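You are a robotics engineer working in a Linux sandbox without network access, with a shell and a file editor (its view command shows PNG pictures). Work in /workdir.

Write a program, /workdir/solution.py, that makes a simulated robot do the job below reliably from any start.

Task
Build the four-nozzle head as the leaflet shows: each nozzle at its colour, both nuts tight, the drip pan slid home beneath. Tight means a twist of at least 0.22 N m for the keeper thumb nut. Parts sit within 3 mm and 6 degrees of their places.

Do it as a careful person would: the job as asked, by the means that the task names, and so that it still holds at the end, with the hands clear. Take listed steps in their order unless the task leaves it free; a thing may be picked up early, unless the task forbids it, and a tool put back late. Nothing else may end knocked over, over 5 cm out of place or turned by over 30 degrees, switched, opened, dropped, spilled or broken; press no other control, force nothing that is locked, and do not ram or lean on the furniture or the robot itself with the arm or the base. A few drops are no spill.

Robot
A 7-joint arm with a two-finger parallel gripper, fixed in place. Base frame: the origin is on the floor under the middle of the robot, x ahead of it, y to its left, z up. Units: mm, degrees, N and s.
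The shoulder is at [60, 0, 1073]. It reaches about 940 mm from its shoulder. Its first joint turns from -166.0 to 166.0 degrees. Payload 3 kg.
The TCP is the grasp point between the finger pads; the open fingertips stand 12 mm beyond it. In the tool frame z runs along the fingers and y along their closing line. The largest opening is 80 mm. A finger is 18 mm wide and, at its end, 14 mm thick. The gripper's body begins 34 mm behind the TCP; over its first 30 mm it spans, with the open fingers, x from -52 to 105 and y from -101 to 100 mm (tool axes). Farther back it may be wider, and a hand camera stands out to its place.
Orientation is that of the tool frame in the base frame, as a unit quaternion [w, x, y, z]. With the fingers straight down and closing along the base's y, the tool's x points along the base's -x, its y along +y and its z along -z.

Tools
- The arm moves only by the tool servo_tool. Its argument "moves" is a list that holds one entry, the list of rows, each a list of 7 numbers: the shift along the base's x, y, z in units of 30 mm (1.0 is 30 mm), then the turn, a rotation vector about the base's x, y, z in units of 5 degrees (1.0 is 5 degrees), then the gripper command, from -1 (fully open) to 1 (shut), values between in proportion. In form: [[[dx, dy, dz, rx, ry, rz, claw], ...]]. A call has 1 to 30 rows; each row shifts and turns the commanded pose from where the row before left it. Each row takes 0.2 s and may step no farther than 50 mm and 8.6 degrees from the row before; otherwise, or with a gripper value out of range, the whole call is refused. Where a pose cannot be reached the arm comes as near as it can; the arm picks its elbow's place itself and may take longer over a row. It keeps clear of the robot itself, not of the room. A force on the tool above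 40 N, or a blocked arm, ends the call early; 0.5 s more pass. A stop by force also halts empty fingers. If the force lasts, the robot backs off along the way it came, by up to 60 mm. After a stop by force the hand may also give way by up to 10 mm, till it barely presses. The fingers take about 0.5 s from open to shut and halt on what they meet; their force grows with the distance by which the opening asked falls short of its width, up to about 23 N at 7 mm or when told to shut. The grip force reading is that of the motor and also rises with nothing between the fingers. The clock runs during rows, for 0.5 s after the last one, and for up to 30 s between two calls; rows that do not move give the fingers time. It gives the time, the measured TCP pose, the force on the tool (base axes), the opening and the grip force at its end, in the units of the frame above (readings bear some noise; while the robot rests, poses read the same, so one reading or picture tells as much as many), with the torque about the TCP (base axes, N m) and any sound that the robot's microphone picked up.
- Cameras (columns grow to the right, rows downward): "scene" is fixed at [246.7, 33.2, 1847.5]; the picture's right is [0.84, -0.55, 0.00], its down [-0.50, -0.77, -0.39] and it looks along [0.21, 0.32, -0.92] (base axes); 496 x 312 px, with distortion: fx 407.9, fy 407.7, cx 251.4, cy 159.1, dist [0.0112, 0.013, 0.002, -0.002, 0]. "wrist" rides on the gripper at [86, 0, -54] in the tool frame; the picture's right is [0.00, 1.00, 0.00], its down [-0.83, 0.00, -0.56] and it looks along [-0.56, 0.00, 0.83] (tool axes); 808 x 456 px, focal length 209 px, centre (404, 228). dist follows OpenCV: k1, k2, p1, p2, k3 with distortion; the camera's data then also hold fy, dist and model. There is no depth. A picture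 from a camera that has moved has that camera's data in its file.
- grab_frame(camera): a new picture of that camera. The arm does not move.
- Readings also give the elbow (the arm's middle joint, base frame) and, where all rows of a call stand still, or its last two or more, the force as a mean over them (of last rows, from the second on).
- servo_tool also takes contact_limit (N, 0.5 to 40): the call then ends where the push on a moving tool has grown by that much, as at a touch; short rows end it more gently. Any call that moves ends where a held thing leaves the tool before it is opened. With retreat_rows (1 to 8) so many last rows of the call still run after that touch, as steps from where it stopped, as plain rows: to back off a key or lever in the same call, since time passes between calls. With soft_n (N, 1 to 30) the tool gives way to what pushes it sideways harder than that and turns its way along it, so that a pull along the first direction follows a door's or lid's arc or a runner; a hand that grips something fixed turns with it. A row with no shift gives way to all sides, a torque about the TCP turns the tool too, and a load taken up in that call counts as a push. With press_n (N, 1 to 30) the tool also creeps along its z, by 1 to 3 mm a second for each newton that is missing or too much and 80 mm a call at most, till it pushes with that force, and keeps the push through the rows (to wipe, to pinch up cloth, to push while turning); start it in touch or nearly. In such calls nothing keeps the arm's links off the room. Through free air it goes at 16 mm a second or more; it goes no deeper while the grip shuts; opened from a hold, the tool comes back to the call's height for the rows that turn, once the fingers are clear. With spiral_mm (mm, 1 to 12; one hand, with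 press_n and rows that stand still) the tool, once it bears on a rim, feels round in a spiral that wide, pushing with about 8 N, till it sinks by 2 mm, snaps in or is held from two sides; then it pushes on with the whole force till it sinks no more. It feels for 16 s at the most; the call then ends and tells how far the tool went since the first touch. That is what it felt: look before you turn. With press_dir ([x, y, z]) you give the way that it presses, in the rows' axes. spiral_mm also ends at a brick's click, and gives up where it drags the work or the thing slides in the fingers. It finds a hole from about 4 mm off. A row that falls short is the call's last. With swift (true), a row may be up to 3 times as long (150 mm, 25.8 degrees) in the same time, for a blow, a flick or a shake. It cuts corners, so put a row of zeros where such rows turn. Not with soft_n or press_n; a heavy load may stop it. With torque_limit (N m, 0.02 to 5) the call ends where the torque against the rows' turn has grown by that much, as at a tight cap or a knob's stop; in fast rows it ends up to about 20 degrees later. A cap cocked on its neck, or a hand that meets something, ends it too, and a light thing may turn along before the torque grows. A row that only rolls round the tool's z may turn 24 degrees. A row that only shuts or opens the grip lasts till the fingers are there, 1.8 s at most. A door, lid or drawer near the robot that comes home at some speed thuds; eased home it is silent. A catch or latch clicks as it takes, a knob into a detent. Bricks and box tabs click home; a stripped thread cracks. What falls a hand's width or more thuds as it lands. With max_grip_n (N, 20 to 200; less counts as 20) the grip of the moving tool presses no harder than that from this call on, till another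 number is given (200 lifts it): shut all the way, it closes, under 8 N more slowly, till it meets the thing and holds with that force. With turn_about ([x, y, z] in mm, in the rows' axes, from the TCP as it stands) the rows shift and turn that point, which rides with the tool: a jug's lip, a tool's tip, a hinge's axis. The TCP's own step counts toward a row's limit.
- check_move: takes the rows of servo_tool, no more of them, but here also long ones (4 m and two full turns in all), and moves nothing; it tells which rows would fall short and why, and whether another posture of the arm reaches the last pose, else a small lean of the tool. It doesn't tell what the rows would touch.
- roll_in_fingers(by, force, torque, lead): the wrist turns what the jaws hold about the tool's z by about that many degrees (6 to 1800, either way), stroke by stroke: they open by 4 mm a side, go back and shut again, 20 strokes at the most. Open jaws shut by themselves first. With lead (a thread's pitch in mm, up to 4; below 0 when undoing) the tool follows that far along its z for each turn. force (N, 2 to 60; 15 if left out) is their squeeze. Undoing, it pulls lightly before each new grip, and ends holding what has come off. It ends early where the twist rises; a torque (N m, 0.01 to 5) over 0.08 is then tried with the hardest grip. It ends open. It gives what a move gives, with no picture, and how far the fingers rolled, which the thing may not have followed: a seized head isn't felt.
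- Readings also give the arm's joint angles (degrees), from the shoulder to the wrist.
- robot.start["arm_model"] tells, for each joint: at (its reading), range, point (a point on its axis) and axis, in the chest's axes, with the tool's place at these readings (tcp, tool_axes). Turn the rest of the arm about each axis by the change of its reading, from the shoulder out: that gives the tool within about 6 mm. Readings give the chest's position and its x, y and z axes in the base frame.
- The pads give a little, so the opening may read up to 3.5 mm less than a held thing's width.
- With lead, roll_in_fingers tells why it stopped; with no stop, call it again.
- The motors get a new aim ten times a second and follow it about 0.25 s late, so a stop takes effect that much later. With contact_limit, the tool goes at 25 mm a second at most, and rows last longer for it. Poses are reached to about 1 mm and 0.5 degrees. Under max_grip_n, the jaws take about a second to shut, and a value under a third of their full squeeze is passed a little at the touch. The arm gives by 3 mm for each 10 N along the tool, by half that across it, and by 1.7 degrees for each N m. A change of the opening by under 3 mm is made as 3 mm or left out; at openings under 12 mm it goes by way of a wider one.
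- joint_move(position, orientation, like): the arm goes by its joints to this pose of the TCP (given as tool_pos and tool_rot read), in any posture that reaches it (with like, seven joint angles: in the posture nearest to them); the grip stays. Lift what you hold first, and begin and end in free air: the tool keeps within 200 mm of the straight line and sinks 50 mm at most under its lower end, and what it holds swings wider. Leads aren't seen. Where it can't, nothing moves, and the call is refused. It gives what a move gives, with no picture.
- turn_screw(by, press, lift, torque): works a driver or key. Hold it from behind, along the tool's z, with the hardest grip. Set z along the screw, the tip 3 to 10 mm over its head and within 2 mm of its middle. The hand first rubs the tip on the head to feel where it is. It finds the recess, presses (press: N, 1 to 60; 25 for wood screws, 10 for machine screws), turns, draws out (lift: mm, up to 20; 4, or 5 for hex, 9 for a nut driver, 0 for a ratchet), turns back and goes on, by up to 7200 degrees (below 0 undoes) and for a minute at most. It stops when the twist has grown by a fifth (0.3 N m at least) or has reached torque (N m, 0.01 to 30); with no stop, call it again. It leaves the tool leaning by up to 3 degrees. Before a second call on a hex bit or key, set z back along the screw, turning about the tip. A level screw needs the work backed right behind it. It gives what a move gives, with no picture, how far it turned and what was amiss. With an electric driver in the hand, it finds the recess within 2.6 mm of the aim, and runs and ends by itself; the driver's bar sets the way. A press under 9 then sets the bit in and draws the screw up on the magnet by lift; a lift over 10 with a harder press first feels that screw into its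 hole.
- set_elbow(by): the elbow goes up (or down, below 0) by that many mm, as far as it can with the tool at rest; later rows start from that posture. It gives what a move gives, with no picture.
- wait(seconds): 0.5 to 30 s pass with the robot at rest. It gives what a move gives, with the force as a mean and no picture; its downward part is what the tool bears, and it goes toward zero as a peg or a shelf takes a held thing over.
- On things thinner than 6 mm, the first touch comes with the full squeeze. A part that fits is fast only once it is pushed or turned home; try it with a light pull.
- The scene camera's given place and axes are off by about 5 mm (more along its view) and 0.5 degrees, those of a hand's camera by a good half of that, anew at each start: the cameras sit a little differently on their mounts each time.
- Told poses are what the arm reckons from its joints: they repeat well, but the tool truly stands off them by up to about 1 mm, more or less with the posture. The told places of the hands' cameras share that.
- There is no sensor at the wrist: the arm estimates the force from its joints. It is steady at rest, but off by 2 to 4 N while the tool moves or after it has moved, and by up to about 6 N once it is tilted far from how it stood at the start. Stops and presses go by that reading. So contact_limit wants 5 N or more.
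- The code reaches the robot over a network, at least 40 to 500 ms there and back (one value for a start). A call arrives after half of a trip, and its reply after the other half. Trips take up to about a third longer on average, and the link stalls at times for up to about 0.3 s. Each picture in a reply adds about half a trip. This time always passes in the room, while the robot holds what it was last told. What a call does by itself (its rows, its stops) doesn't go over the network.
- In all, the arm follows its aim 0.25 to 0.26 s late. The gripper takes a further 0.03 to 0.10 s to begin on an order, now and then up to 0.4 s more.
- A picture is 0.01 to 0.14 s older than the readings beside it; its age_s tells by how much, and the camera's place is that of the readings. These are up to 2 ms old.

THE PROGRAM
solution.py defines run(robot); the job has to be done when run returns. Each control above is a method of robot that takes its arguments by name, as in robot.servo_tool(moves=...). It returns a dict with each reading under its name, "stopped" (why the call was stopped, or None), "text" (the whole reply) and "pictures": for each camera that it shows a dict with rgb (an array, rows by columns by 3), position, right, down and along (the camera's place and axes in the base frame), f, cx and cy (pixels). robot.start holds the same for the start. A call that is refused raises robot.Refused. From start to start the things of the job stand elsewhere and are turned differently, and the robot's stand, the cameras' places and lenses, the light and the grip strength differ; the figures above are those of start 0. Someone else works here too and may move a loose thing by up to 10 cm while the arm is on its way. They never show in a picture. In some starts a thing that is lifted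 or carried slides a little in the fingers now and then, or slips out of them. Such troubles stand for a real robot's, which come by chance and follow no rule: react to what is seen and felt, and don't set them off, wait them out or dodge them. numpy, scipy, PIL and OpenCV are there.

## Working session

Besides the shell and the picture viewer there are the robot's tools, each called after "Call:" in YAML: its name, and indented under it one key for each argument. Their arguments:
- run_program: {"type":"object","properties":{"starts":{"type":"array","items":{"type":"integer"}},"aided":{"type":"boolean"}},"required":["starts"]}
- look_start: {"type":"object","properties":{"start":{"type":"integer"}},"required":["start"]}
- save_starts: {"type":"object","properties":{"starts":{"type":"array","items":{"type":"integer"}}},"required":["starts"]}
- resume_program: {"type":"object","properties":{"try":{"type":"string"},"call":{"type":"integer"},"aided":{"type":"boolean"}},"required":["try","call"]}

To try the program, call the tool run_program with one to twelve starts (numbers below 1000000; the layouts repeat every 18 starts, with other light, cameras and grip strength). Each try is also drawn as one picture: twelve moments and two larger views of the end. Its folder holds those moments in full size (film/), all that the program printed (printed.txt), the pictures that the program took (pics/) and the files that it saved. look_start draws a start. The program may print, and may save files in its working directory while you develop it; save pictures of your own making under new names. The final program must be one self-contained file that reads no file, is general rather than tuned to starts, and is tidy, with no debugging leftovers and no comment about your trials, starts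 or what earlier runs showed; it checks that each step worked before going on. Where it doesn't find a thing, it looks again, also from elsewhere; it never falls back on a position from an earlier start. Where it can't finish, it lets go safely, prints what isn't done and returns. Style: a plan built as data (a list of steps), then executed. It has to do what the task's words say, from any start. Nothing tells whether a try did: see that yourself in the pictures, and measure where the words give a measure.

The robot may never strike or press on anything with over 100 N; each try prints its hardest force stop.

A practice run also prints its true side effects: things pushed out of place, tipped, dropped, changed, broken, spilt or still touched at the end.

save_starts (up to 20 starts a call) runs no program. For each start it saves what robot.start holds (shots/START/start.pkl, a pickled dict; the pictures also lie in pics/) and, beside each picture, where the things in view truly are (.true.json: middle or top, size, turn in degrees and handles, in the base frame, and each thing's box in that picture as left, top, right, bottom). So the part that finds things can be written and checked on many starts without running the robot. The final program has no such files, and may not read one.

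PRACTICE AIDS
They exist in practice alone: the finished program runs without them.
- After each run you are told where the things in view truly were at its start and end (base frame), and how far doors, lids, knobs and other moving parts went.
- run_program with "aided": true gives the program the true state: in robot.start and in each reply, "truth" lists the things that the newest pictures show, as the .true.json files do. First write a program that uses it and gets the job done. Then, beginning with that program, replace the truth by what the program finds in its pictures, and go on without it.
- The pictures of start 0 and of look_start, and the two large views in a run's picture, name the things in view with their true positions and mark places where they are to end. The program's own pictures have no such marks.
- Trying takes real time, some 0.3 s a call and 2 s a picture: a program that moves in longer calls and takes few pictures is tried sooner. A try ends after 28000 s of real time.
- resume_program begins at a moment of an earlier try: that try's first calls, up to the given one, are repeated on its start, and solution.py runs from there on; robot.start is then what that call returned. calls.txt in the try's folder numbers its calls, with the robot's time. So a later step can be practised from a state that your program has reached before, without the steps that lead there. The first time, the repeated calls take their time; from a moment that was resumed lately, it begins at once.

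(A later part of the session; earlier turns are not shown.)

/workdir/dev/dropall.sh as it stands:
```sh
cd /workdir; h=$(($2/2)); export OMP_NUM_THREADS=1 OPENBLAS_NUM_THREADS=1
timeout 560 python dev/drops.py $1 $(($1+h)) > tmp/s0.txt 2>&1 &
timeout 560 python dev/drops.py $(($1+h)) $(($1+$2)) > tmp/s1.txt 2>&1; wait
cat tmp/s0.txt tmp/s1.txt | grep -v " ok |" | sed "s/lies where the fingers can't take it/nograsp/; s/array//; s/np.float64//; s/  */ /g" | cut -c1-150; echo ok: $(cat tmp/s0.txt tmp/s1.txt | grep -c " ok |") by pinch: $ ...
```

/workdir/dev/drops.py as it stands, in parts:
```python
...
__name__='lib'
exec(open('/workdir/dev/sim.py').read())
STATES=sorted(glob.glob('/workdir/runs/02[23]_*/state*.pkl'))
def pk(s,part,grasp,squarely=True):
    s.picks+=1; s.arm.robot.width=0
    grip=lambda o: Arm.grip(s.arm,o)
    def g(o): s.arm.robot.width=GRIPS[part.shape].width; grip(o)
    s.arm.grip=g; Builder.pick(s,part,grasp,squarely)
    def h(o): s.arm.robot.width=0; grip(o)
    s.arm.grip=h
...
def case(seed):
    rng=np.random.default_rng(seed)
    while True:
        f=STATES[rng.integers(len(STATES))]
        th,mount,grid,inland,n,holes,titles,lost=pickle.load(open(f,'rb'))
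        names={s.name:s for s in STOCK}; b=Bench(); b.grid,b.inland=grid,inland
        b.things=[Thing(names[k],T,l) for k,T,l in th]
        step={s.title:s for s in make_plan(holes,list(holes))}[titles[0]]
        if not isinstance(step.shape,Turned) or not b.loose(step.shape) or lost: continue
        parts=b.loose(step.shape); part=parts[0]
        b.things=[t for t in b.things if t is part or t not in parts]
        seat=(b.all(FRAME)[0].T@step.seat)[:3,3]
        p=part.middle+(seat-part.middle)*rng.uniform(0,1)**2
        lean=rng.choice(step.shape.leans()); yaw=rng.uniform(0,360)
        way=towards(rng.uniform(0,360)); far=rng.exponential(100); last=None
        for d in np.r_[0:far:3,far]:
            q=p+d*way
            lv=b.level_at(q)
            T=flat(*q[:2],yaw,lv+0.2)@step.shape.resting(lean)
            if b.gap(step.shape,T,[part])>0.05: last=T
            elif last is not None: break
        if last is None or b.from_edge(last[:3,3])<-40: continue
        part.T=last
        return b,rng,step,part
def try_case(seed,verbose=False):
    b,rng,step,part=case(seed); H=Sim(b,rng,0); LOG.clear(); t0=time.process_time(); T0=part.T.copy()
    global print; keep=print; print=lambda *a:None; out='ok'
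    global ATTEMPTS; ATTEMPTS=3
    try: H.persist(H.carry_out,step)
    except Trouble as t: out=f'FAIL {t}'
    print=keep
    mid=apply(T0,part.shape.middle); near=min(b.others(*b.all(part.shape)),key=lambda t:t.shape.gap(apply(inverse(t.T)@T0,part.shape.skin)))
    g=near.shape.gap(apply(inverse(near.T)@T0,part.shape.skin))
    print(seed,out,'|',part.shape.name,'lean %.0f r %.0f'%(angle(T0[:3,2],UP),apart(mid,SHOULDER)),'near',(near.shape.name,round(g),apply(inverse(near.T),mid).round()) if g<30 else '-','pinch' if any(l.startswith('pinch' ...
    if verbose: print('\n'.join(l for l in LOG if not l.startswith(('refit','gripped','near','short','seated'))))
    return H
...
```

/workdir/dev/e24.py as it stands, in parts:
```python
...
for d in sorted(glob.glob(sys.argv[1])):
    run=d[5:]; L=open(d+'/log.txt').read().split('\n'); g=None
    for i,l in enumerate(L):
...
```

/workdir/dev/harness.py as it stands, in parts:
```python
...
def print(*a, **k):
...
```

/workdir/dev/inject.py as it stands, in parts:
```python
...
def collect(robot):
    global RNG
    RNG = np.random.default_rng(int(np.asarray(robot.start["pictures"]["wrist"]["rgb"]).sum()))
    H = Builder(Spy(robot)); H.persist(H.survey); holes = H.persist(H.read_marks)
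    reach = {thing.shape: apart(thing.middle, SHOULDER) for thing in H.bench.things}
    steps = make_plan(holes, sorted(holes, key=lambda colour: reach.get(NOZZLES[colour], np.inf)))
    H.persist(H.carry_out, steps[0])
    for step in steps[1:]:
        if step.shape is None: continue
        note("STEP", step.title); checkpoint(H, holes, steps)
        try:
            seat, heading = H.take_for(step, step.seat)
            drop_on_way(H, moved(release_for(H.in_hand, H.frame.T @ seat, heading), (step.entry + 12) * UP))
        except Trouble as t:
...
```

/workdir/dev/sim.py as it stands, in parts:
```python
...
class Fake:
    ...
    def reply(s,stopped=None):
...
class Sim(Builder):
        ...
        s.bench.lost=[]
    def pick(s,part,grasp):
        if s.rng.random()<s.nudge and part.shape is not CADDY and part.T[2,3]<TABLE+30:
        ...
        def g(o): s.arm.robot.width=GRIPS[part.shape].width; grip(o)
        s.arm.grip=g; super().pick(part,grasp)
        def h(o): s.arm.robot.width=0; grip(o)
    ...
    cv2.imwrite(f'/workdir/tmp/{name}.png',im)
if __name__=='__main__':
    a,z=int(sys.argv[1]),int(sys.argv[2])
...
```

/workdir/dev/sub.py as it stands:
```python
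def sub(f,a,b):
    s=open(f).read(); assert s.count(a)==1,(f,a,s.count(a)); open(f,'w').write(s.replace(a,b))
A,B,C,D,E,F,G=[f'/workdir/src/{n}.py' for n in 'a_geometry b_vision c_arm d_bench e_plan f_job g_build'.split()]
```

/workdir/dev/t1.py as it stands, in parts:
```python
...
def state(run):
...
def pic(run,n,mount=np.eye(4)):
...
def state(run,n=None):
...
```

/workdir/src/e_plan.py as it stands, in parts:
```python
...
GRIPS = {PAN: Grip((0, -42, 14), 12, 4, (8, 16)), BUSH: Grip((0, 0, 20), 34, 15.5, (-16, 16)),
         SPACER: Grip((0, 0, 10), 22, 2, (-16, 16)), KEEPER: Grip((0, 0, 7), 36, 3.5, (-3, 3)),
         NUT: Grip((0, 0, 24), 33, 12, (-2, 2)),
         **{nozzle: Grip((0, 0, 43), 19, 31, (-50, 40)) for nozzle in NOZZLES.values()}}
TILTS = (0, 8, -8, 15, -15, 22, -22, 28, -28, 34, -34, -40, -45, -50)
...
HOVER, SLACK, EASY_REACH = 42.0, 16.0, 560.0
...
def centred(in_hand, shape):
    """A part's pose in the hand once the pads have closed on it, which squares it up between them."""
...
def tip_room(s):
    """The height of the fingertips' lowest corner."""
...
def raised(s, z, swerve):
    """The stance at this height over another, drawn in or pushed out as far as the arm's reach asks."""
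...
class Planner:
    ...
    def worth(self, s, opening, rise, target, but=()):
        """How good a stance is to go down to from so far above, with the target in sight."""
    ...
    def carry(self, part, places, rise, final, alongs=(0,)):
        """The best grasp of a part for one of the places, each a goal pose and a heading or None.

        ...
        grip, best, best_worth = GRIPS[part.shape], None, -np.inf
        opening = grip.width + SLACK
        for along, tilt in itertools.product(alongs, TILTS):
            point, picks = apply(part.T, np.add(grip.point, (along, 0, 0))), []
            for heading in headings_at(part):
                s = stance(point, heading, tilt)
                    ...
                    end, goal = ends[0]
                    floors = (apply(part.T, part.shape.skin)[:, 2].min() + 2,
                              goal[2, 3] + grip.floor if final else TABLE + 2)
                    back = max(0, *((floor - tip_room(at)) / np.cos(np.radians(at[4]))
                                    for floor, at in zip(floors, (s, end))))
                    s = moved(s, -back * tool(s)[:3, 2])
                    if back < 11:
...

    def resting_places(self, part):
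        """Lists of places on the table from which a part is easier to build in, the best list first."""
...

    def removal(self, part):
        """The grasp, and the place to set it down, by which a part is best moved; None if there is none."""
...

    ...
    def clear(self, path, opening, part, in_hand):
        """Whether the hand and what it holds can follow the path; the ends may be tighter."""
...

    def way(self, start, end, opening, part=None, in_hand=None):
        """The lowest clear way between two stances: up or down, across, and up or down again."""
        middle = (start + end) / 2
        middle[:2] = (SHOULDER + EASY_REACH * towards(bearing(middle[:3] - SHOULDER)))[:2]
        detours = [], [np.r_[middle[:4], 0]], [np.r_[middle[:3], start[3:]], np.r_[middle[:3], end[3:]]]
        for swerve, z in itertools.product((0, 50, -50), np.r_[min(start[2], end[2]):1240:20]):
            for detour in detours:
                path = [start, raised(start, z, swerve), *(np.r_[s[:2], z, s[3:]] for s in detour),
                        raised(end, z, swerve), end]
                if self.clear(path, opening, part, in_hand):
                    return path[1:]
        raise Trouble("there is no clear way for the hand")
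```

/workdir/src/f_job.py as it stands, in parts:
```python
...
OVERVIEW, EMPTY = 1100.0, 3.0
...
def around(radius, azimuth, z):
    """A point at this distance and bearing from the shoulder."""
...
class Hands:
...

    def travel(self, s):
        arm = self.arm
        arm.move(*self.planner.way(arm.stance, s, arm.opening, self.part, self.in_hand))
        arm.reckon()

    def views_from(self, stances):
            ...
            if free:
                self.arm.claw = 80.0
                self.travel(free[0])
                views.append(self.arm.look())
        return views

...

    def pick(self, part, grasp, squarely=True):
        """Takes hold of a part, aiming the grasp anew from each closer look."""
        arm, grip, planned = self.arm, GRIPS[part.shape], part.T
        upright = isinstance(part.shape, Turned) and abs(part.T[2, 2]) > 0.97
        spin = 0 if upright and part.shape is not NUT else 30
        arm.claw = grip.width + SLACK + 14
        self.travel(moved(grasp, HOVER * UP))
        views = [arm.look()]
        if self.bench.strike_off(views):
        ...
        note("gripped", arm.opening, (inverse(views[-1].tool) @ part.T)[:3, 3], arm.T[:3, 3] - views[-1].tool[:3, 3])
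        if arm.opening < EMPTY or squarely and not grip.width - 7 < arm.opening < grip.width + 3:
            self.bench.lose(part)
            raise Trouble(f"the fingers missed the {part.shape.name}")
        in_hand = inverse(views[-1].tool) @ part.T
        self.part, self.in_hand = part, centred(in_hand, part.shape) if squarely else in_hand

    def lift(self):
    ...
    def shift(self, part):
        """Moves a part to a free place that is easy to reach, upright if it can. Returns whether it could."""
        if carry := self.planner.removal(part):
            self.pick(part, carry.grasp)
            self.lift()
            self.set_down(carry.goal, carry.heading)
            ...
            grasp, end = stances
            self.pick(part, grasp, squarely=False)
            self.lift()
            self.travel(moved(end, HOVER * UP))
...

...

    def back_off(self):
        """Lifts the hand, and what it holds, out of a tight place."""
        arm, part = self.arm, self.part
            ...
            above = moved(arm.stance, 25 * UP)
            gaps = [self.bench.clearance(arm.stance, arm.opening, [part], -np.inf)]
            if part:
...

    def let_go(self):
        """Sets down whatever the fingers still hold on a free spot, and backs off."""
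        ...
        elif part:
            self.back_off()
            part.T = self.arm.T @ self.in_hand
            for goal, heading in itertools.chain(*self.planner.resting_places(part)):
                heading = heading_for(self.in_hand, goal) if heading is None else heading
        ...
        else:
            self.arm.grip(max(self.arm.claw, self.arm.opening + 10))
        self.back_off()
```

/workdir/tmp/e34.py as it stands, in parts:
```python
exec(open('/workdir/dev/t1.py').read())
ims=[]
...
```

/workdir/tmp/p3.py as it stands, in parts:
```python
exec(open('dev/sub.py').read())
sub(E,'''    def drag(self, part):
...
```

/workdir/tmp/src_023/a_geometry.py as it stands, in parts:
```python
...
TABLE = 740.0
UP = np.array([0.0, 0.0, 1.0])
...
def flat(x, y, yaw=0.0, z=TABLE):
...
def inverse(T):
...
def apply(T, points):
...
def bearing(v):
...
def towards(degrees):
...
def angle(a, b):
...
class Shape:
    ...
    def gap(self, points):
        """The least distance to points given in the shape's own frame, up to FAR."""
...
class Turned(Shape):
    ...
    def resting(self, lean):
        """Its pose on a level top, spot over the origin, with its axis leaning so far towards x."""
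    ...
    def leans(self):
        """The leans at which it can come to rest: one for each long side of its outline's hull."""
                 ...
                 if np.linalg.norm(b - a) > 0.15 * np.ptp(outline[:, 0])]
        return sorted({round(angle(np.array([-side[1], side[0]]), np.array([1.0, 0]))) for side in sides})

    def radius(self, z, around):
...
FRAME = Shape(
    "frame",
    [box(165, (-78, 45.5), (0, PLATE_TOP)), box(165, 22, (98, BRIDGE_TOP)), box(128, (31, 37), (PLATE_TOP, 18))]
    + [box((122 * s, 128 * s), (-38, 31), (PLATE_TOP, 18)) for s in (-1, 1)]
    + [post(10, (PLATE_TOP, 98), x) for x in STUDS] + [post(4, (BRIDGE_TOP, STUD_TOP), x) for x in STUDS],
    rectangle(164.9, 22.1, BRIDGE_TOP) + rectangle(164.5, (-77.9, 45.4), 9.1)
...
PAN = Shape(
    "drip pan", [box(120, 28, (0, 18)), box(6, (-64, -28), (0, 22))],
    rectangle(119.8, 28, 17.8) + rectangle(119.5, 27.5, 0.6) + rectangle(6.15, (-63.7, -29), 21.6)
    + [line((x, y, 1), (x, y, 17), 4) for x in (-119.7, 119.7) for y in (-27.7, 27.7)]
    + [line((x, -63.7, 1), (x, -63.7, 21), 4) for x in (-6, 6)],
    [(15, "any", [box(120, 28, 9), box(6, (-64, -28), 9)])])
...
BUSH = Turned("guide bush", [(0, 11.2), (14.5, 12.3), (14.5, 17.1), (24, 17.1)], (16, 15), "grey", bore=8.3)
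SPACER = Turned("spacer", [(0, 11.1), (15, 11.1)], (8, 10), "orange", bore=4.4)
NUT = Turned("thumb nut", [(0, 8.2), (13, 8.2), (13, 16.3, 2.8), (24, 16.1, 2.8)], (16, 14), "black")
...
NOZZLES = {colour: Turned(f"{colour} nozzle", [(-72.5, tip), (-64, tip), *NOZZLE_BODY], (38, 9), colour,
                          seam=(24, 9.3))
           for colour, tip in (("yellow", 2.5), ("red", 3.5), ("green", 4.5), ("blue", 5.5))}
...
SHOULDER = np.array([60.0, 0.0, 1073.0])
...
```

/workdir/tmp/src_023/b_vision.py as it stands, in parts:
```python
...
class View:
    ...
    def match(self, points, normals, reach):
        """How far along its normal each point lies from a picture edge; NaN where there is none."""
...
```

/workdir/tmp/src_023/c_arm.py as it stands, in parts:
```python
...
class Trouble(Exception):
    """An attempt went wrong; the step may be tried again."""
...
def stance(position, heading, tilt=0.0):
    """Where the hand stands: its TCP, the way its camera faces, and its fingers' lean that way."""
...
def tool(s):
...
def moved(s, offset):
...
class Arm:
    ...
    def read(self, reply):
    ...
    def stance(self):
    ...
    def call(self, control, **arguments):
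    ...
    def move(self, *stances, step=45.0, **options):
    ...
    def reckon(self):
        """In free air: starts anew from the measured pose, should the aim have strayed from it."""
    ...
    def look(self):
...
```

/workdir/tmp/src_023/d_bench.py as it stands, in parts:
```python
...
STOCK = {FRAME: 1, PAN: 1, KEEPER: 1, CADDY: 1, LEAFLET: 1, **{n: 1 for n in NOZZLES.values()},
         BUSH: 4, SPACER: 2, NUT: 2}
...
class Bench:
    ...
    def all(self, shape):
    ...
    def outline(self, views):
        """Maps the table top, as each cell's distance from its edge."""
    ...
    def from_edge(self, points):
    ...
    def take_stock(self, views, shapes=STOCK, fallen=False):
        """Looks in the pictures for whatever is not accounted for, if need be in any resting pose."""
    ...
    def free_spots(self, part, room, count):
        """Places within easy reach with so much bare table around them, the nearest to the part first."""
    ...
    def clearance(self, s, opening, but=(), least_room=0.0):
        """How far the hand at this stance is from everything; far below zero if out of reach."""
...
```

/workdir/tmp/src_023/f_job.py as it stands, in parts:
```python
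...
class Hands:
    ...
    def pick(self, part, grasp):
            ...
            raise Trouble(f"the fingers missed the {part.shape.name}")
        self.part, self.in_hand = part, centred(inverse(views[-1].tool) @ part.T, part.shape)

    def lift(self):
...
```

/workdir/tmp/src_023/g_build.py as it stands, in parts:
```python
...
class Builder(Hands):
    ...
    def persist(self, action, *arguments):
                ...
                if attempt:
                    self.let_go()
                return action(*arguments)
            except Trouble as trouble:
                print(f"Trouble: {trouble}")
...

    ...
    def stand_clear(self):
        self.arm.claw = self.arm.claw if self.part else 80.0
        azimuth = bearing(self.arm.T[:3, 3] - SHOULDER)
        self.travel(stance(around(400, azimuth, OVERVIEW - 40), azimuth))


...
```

```bash
cd /workdir; cat > tmp/p4.py <<'EOF'
exec(open('dev/sub.py').read())
# --- geometry: a part that is the same from both ends has no upside down
sub(A,'''        return sorted({round(angle(np.array([-side[1], side[0]]), np.array([1.0, 0]))) for side in sides})
''','''        leans = {round(angle(np.array([-side[1], side[0]]), np.array([1.0, 0]))) for side in sides}
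        return sorted(leans if np.ptp(outline[:len(self.profile), 1]) else leans - {180})
''')
# --- planner
sub(E,'''(0, 0, 43), 19, 31, (-50, 40))''','''(0, 0, 43), 19, 31, (-75, 46))''')
sub(E,'''        opening = grip.width + SLACK
        for along, tilt in itertools.product(alongs, TILTS):
            point, picks = apply(part.T, np.add(grip.point, (along, 0, 0))), []
''','''        opening, floor = grip.width + SLACK, apply(part.T, part.shape.skin)[:, 2].min() + 2
        if part.shape in (BUSH, NUT) and part.T[2, 2] < -0.9:
            grip, floor = grip._replace(point=(0, 0, 0)), floor + 10
        for along, tilt in itertools.product(alongs, TILTS):
            point, picks = apply(part.T, np.add(grip.point, (along, 0, 0))), []
''')
sub(E,'''                    floors = (apply(part.T, part.shape.skin)[:, 2].min() + 2,
                              goal[2, 3] + grip.floor if final else TABLE + 2)
                    back = max(0, *((floor - tip_room(at)) / np.cos(np.radians(at[4]))
                                    for floor, at in zip(floors, (s, end))))
''','''                    floors = (floor, goal[2, 3] + grip.floor if final else TABLE + 2)
                    back = max(0, *((z - tip_room(at)) / np.cos(np.radians(at[4]))
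                                    for z, at in zip(floors, (s, end)) if at[4] > -55))
''')
s=open(E).read()
i=s.index('    def resting_places'); j=s.index('    def removal')
s=s[:i]+'''    def can_raise(self, part, T):
        """Whether a round part lying at this pose leaves the hand room to lean in over its head."""
        grip, head = GRIPS[part.shape], bearing(T[:3, 2])
        point = apply(T, grip.point) * (1, 1, 0) + (TABLE + 20) * UP
        return all(self.worth(stance(point, *way), grip.width + SLACK, HOVER, point, [part]) > -2
                   for way in ((head, -50), (head + 180, 34)))

    def resting_places(self, part):
        """Lists of places on the table from which a part is easier to build in, the best list first."""
        shape, bench = part.shape, self.bench

        def spots(room, count):
            return [(*spot[:2], bearing(spot - SHOULDER)) for spot in bench.free_spots(part, room, count)]

        def free(goal):
            return bench.gap(shape, goal, [part]) > 18 and bench.from_edge(apply(goal, shape.skin)).min() > 10

        if not isinstance(shape, Turned):
            turns = (-90, -60, -120, -30, 0, -150, 30) if shape is PAN else range(0, 360, 30)
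            goals = [flat(x, y, azimuth + turned) for x, y, azimuth in spots(130, 20) for turned in turns]
            yield [(goal, None) for goal in goals if free(goal)]
            return
        for lean in () if shape in NOZZLES.values() else (0, 14):
            goals = [(flat(x, y, azimuth + turned + side) @ shape.resting(lean), azimuth + turned)
                     for x, y, azimuth in spots(55, 5) for turned in (0, 180, 45, -45, 90, -90, 135)
                     for side in ((0, 180) if lean else (0,))]
            yield [(goal, heading) for goal, heading in goals if free(goal)]
        lean = angle(part.T[:3, 2], UP)
        lying = 97 if lean > 110 else min(set(shape.leans()) - {0, 180}, key=lambda other: abs(other - lean))
        if lean > 30 or shape in NOZZLES.values():
            goals = (flat(x, y, azimuth + turned) @ shape.resting(lying)
                     for x, y, azimuth in spots(100, 30) for turned in (90, -90, 60, -60, 120, -120))
            goals = itertools.islice((goal for goal in goals if free(goal) and self.can_raise(part, goal)), 16)
            yield [(goal, bearing(goal[:3, 2]) + side) for goal in goals for side in (0, 180)]

'''+s[j:]
i=s.index('    def way(')
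s=s[:i]+'''    def way(self, start, end, opening, part=None, in_hand=None):
        """The lowest clear way between two stances: up or down, across, and up or down again.

        A held part is kept as low as it starts for as much of the way as is clear.
        """
        middle = (start + end) / 2
        middle[:2] = (SHOULDER + EASY_REACH * towards(bearing(middle[:3] - SHOULDER)))[:2]
        detours = [], [np.r_[middle[:4], 0]], [np.r_[middle[:3], start[3:]], np.r_[middle[:3], end[3:]]]
        for swerve, z in itertools.product((0, 50, -50), np.r_[min(start[2], end[2]):1240:20]):
            for detour in detours:
                path = [start, raised(start, z, swerve), *(np.r_[s[:2], z, s[3:]] for s in detour),
                        raised(end, z, swerve), end]
                if self.clear(path, opening, part, in_hand):
                    for share in (0.85, 0.7, 0.55, 0.4, 0.25) if part and z > start[2] + 20 else ():
                        corner = path[1] + share * (path[2] - path[1])
                        low = [start, np.r_[corner[:2], start[2], corner[3:]], corner, *path[2:]]
                        if self.clear(low, opening, part, in_hand):
                            return low[1:]
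                    return path[1:]
        raise Trouble("there is no clear way for the hand")


'''
open(E,'w').write(s)
# --- hands
sub(F,'''    def travel(self, s):
        arm = self.arm
        arm.move(*self.planner.way(arm.stance, s, arm.opening, self.part, self.in_hand))
        arm.reckon()
''','''    def travel(self, s, opening=None):
        """Goes to a stance by a clear way; empty fingers take the given opening meanwhile."""
        arm = self.arm
        if opening and not self.part:
            if self.bench.clearance(arm.stance, opening, (), -np.inf) < 3:
                self.back_off(opening)
            arm.claw = opening
        arm.move(*self.planner.way(arm.stance, s, max(arm.opening, arm.claw), self.part, self.in_hand))
        arm.reckon()

    def untwist(self):
        """Brings the elbow back over the arm, high above the bench, if it has swung to the side."""
        arm = self.arm
        if abs(arm.reply["joint angles"][2]) > 65:
            azimuth = bearing(arm.T[:3, 3] - SHOULDER)
            self.travel(stance(around(420, azimuth, OVERVIEW + 50), azimuth))
            arm.call("joint_move", position=arm.reply["tool_pos"], orientation=arm.reply["tool_rot"],
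                     like=[azimuth, -25, 0, 130, 0, 70, 0])
''')
sub(F,'''                self.arm.claw = 80.0
                self.travel(free[0])
''','''                self.travel(free[0], 80.0)
''')
sub(F,'''        arm.claw = grip.width + SLACK + 14
        self.travel(moved(grasp, HOVER * UP))
''','''        above, wide = moved(grasp, HOVER * UP), grip.width + SLACK + 14
        self.travel(above, wide if self.bench.clearance(above, wide) > 3 else grip.width + SLACK)
''')
sub(F,'''    def pick(self, part, grasp, squarely=True):
        """Takes hold of a part, aiming the grasp anew from each closer look."""
''','''    def pick(self, part, grasp, exactly=True):
        """Takes hold of a part, aiming the grasp anew from each closer look; exactly is for building in."""
''')
sub(F,'''or squarely and not''','''or exactly and not''')
sub(F,'''        in_hand = inverse(views[-1].tool) @ part.T
        self.part, self.in_hand = part, centred(in_hand, part.shape) if squarely else in_hand
''','''        self.part, self.in_hand = part, centred(inverse(views[-1].tool) @ part.T, part.shape)
''')
sub(F,'''        if carry := self.planner.removal(part):
            self.pick(part, carry.grasp)
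''','''        if carry := self.planner.removal(part):
            self.pick(part, carry.grasp, exactly=False)
''')
sub(F,'''            self.pick(part, grasp, squarely=False)
''','''            self.pick(part, grasp, exactly=False)
            self.in_hand = inverse(tool(grasp)) @ part.T
''')
sub(F,'''    def back_off(self):
''','''    def back_off(self, opening):
''')
sub(F,'''self.bench.clearance(arm.stance, arm.opening, [part], -np.inf)]''','''self.bench.clearance(arm.stance, opening, [part], -np.inf)]''')
sub(F,'''            self.back_off()
            part.T''','''            self.back_off(self.arm.opening)
            part.T''')
sub(F,'''self.arm.opening + 10))
        self.back_off()''','''self.arm.opening + 10))
        self.back_off(self.arm.opening)''')
sub(F,'''itertools.chain(*self.planner.resting_places(part))''','''itertools.chain.from_iterable(self.planner.resting_places(part))''')
sub(G,'''                    self.let_go()
                return''','''                    self.let_go()
                self.untwist()
                return''')
sub(G,'''        self.arm.claw = self.arm.claw if self.part else 80.0
        azimuth = bearing(self.arm.T[:3, 3] - SHOULDER)
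        self.travel(stance(around(400, azimuth, OVERVIEW - 40), azimuth))
''','''        azimuth = bearing(self.arm.T[:3, 3] - SHOULDER)
        self.travel(stance(around(400, azimuth, OVERVIEW - 40), azimuth), 80.0)
''')
sub('/workdir/dev/drops.py','def pk(s,part,grasp,squarely=True):','def pk(s,part,grasp,exactly=True):')
sub('/workdir/dev/drops.py','Builder.pick(s,part,grasp,squarely)','Builder.pick(s,part,grasp,exactly)')
sub('/workdir/dev/drops.py','lean=rng.choice(step.shape.leans())','lean=rng.choice([l for l in step.shape.leans() if l!=82])')
sub('/workdir/dev/drops.py','ATTEMPTS=3','ATTEMPTS=1')
sub('/workdir/dev/sim.py','''    def pick(s,part,grasp):''','''    def pick(s,part,grasp,exactly=True):''')
sub('/workdir/dev/sim.py','''super().pick(part,grasp)''','''super().pick(part,grasp,exactly)''')
EOF
python tmp/p4.py && sh dev/dropall.sh 0 120
```

```text
10 FAIL the yellow nozzle nograsp | yellow nozzle lean 96 r 1021 near - pinch picks 0 cpu 1
11 FAIL the red nozzle nograsp | red nozzle lean 96 r 873 near ('caddy', 10, ([ 9., -60., 16.])) pinch picks 0 cpu 1
18 FAIL the red nozzle nograsp | red nozzle lean 96 r 728 near ('caddy', 1, ([-172., 29., 16.])) pinch picks 0 cpu 7
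19 FAIL the blue nozzle nograsp | blue nozzle lean 96 r 575 near ('keeper bar', 1, ([-37., -36., 16.])) pinch picks 0 cpu 5
39 FAIL the red nozzle nograsp | red nozzle lean 96 r 866 near ('caddy', 9, ([ -5., -58., 16.])) pinch picks 0 cpu 1
45 FAIL the yellow nozzle nograsp | yellow nozzle lean 96 r 543 near ('frame', 1, ([-221., -43., 15.])) pinch picks 0 cpu 7
59 FAIL the spacer nograsp | spacer lean 90 r 576 near ('frame', 1, ([ 19., -46., 22.])) pinch picks 0 cpu 4
62 FAIL the red nozzle nograsp | red nozzle lean 96 r 908 near ('caddy', 12, ([ 54., -93., 16.])) pinch picks 0 cpu 1
83 FAIL the red nozzle nograsp | red nozzle lean 96 r 900 near - pinch picks 0 cpu 1
84 FAIL there is no clear way for the hand | spacer lean 90 r 551 near ('frame', 20, ([198., 11., 12.])) picks 1 cpu 4
87 FAIL the thumb nut nograsp | thumb nut lean 91 r 573 near ('frame', 1, ([181., -1., 17.])) pinch picks 0 cpu 3
94 FAIL the yellow nozzle nograsp | yellow nozzle lean 81 r 457 near ('frame', 12, ([-188., -60., 14.])) pinch picks 0 cpu 5
99 FAIL the guide bush nograsp | guide bush lean 90 r 552 near ('frame', 1, ([166., 22., 28.])) pinch picks 0 cpu 2
102 FAIL the thumb nut nograsp | thumb nut lean 0 r 496 near ('frame', 0, ([173., -29., 12.])) pinch picks 0 cpu 7
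105 FAIL the guide bush nograsp | guide bush lean 90 r 540 near ('frame', 1, ([ 39., -60., 28.])) pinch picks 0 cpu 2
109 FAIL the spacer nograsp | spacer lean 90 r 496 near ('frame', 0, ([-122., -49., 22.])) pinch picks 0 cpu 3
112 FAIL there is no clear way for the hand | guide bush lean 0 r 486 near ('frame', 0, ([153., -35., 22.])) picks 1 cpu 6
ok: 103 by pinch: 22
n 120 cpu max 11 mean 3.18333
```

```bash
cd /workdir; cat > dev/fallen.py <<'EOF'
# offline: recognition of dropped parts on the pictures of collect runs
import re,sys
exec(open('/workdir/dev/t1.py').read())
NOTES=[]
def note(*a): NOTES.append(a)
NAMES={s.name:s for s in STOCK}
def cases():
    for d in sorted(glob.glob('/workdir/runs/024_*')):
        run=d.split('/')[-1]; L=open(d+'/log.txt').read().split('\n')
        for i,l in enumerate(L):
            if l.startswith('INJECT'):
                shape=NAMES[re.match(r'INJECT (.*) at',l).group(1)]; cp=None; pics=[]
                for m in L[i+1:]:
                    if m.startswith(('STEP','TRUTH')): break
                    if 'checkpoint' in m: cp=int(m.split()[1])
                    elif 'picture' in m and cp: pics.append(int(m.split()[0][1:]))
                for k in range(0,min(len(pics)-2,6),3): yield run,shape,cp,pics[k:k+3],k//3
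def load(run,shape,cp,pics):
    b,m=state(run,cp); views=[pic(run,n,m) for n in pics]
    key=shape.name.split()[0] if shape in NOZZLES.values() else shape.name
    tr=[t for v in views for t in v.truth if key in t['name']]
    tr=[t for t in tr if all(np.linalg.norm(o.middle-t['centre'])>8 for o in b.all(shape))]
    return b,views,tr
if __name__=='__main__':
    C=list(cases())
    for k in range(int(sys.argv[1]),len(C),int(sys.argv[2])):
        run,shape,cp,pics,rnd=C[k]; b,views,tr=load(run,shape,cp,pics); NOTES.clear(); before=list(b.things); t0=time.process_time()
        b.take_stock(views,[shape],fallen=True)
        got=[t for t in b.things if t not in before]
        moving=max([np.linalg.norm(np.subtract(t['centre'],tr[0]['centre'])) for t in tr],default=0)
        info=[f"{n[2]:.2f}/{n[4]:.2f}/{n[6].max():.2f}" for n in NOTES if n[0]=='fallen']
        t=tr[-1] if tr else None
        loc=t and apply(inverse(b.all(FRAME)[0].T),t['centre']).round().astype(int).tolist()
        if got:
            err=np.linalg.norm(got[0].middle-t['centre']) if t else 999; da=abs(angle(got[0].T[:3,2],UP)-t['tilt']) if t else 0
            if shape is SPACER and da>170: da=180-da
            res='good' if err<3.5 and da<4 else f'WRONG {err:.0f}mm {da:.0f}deg'
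        else: res='MISS' if t and t['centre'][2]>700 else 'none'
        print(k,run[4:],shape.name,'r%d'%rnd,res,t and (loc,t['tilt']),'moves %.0f'%moving if moving>1.5 else '',*info[-3:],'cpu %.0f'%(time.process_time()-t0),flush=True)
EOF
cat > dev/fallall.sh <<'EOF'
cd /workdir; export OMP_NUM_THREADS=1 OPENBLAS_NUM_THREADS=1
timeout 560 python dev/fallen.py 0 2 > tmp/s0.txt 2>&1 &
timeout 560 python dev/fallen.py 1 2 > tmp/s1.txt 2>&1; wait
cat tmp/s0.txt tmp/s1.txt | sort -n > tmp/fall.txt; grep -v " good " tmp/fall.txt | sed 's/start//' | cut -c1-150; echo good: $(grep -c " good " tmp/fall.txt); grep " good " tmp/fall.txt | awk '{print $(NF-2)}' | grep / | sort -t/ -k2 | head -14 | tr '\n' ' '
EOF
sh dev/fallall.sh
```

```text
2 0 guide bush r0 none ([-183, -160, -726], 180)  0.63/0.11/0.52 0.61/0.17/0.54 0.60/0.32/0.85 cpu 7
3 0 guide bush r1 none ([-183, -160, -726], 180)  0.54/0.12/0.57 0.53/0.07/0.53 0.53/0.33/0.70 cpu 7
4 0 guide bush r0 WRONG 829mm 112deg ([-183, -160, -726], 180) moves 829 0.87/0.89/1.80 cpu 2
5 0 yellow nozzle r0 WRONG 91mm 1deg ([-102, 492, 17], 95)  0.24/0.71/1.70 cpu 3
6 0 blue nozzle r0 MISS ([-72, -116, 16], 92)  0.86/0.26/0.97 0.60/0.35/0.86 0.56/0.39/0.87 cpu 8
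7 0 blue nozzle r1 MISS ([-72, -116, 16], 92)  0.86/0.35/1.06 0.67/0.25/0.93 0.56/0.18/0.79 cpu 8
8 0 red nozzle r0 MISS ([-414, -127, 17], 95)  0.76/0.33/1.09 0.24/0.01/0.01 0.23/0.11/0.13 cpu 8
9 0 red nozzle r1 MISS ([-414, -127, 17], 95)  0.81/0.34/1.04 0.24/0.03/0.19 0.23/0.04/0.36 cpu 8
10 0 spacer r0 MISS ([-105, 9, 120], 0)  0.24/0.00/0.00 0.19/0.00/0.00 0.18/0.00/0.00 cpu 3
11 0 spacer r1 WRONG 595mm 90deg ([-105, 9, 120], 0)  0.35/0.42/1.42 cpu 1
13 0 keeper bar r0 WRONG 20mm 10deg ([-134, -81, 26], 10)  cpu 1
16 11 guide bush r0 WRONG 408mm 90deg ([-66, 61, 11], 0)  0.67/0.64/1.20 cpu 2
20 11 green nozzle r0 WRONG 12mm 12deg ([-53, 114, 14], 95)  0.28/0.41/1.17 cpu 3
21 11 yellow nozzle r0 none ([271, -222, -726], 95)  0.21/0.14/0.71 0.19/0.31/0.54 0.18/0.02/0.02 cpu 8
22 11 yellow nozzle r1 none ([271, -222, -726], 95)  0.25/0.09/0.27 0.20/0.14/0.39 0.20/0.02/0.40 cpu 8
24 11 red nozzle r0 MISS ([-159, -113, 14], 95)  0.59/0.38/1.18 0.20/0.15/0.80 0.18/0.02/0.63 cpu 8
26 11 spacer r0 WRONG 1235mm 90deg ([1095, 52, -730], 90) moves 1235 1.00/0.88/1.88 cpu 1
27 11 keeper bar r0 WRONG 10mm 11deg ([-17, -90, 14], 11)  cpu 1
30 3 guide bush r0 WRONG 1912mm 22deg ([1300, -564, -725], 68)  0.67/1.00/1.50 cpu 2
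31 3 guide bush r0 none ([1300, -564, -725], 68) moves 1590 0.66/0.22/0.76 0.64/0.16/0.73 0.63/0.24/0.78 cpu 6
32 3 guide bush r1 none ([1300, -564, -725], 68) moves 1590 0.63/0.19/0.62 0.59/0.18/0.54 0.55/0.17/0.64 cpu 6
36 3 yellow nozzle r0 MISS ([-17, -182, 15], 95)  0.70/0.32/1.08 0.20/0.24/0.71 0.19/0.23/0.74 cpu 8
37 3 yellow nozzle r1 WRONG 18mm 1deg ([-17, -182, 15], 95)  0.71/0.41/1.23 cpu 3
38 3 blue nozzle r0 WRONG 8mm 7deg ([-18, 183, 14], 90)  0.63/0.30/0.84 0.63/0.43/1.29 cpu 6
40 3 spacer r0 MISS ([-106, -45, 18], 0)  0.22/0.00/0.00 0.18/0.00/0.00 0.18/0.00/0.00 cpu 3
45 5 guide bush r0 WRONG 3mm 22deg ([313, 235, 15], 68)  1.00/0.51/1.39 cpu 2
46 5 guide bush r0 MISS ([-250, 67, 21], 90)  0.64/0.38/0.78 0.64/0.34/0.72 0.63/0.18/0.74 cpu 7
47 5 guide bush r1 MISS ([-250, 67, 21], 90)  0.64/0.15/0.71 0.63/0.18/0.75 0.57/0.09/0.63 cpu 7
50 5 yellow nozzle r0 MISS ([-72, -240, 15], 95)  0.71/0.37/1.26 0.22/0.16/0.77 0.20/0.12/0.45 cpu 8
51 5 yellow nozzle r1 WRONG 10mm 1deg ([-72, -240, 15], 95)  0.61/0.41/1.28 cpu 3
52 5 blue nozzle r0 WRONG 9mm 6deg ([-214, 111, 14], 90)  0.85/0.51/1.39 cpu 3
55 5 keeper bar r0 WRONG 999mm 0deg None  cpu 1
56 5 thumb nut r0 WRONG 999mm 0deg None  1.00/1.00/1.81 cpu 2
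57 5 thumb nut r0 WRONG 999mm 0deg None  1.00/0.89/1.72 cpu 2
58 7 guide bush r0 none ([-2701, 778, -724], 68) moves 423 0.54/0.12/0.55 0.53/0.15/0.56 0.53/0.13/0.63 cpu 6
59 7 guide bush r1 none ([-2701, 778, -724], 68)  0.52/0.15/0.52 0.48/0.05/0.59 0.47/0.06/0.45 cpu 7
60 7 guide bush r0 MISS ([-15, 10, 123], 0) moves 2919 0.64/0.24/0.81 0.64/0.13/0.68 0.58/0.18/0.77 cpu 7
61 7 guide bush r1 MISS ([-15, 10, 123], 0) moves 2919 0.61/0.15/0.57 0.56/0.13/0.52 0.56/0.17/0.72 cpu 7
62 7 guide bush r0 WRONG 244mm 180deg ([-15, 10, 123], 0) moves 3089 0.81/0.74/1.67 cpu 2
63 7 guide bush r0 WRONG 266mm 90deg ([-15, 10, 123], 0) moves 3078 0.97/0.77/1.71 cpu 2
64 7 green nozzle r0 MISS ([-15, -84, 23], 102)  0.84/0.31/1.18 0.23/0.12/0.29 0.21/0.06/0.15 cpu 8
65 7 green nozzle r1 WRONG 7mm 6deg ([-15, -84, 23], 102)  0.86/0.47/1.35 cpu 3
66 7 yellow nozzle r0 MISS ([-44, -88, 25], 104)  0.56/0.31/1.16 0.21/0.10/0.49 0.19/0.37/1.31 cpu 8
67 7 yellow nozzle r1 MISS ([-44, -88, 25], 104)  0.79/0.28/1.14 0.25/0.15/0.30 0.24/0.05/0.22 cpu 8
68 7 red nozzle r0 MISS ([-166, -97, 16], 95)  0.55/0.22/1.03 0.19/0.17/0.36 0.18/0.00/0.20 cpu 8
69 7 red nozzle r1 MISS ([-166, -97, 16], 95)  0.27/0.04/0.22 0.26/0.14/0.15 0.26/0.30/1.17 cpu 8
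70 7 spacer r0 MISS ([-73, -11, 119], 0)  0.33/0.91/0.91 0.28/0.02/0.02 0.19/0.12/0.12 cpu 3
71 7 spacer r1 MISS ([-73, -11, 119], 0)  0.34/0.90/0.90 0.28/0.03/0.03 0.26/0.00/0.00 cpu 3
72 7 spacer r0 WRONG 325mm 0deg ([-95, -63, 19], 0) moves 324 1.00/0.89/1.89 cpu 1
good: 26
0.83/0.49/1.35 0.71/0.50/1.32 0.88/0.52/1.39 0.50/0.56/1.40 0.91/0.58/1.50 0.94/0.61/1.31 0.95/0.68/1.52 0.86/0.68/1.57 0.77/0.69/1.63 0.80/0.71/1.64 0.86/0.72/1.66 0.88/0.76/1.70 0.82/0.77/1.69 0.98/0.79/1.57 
```

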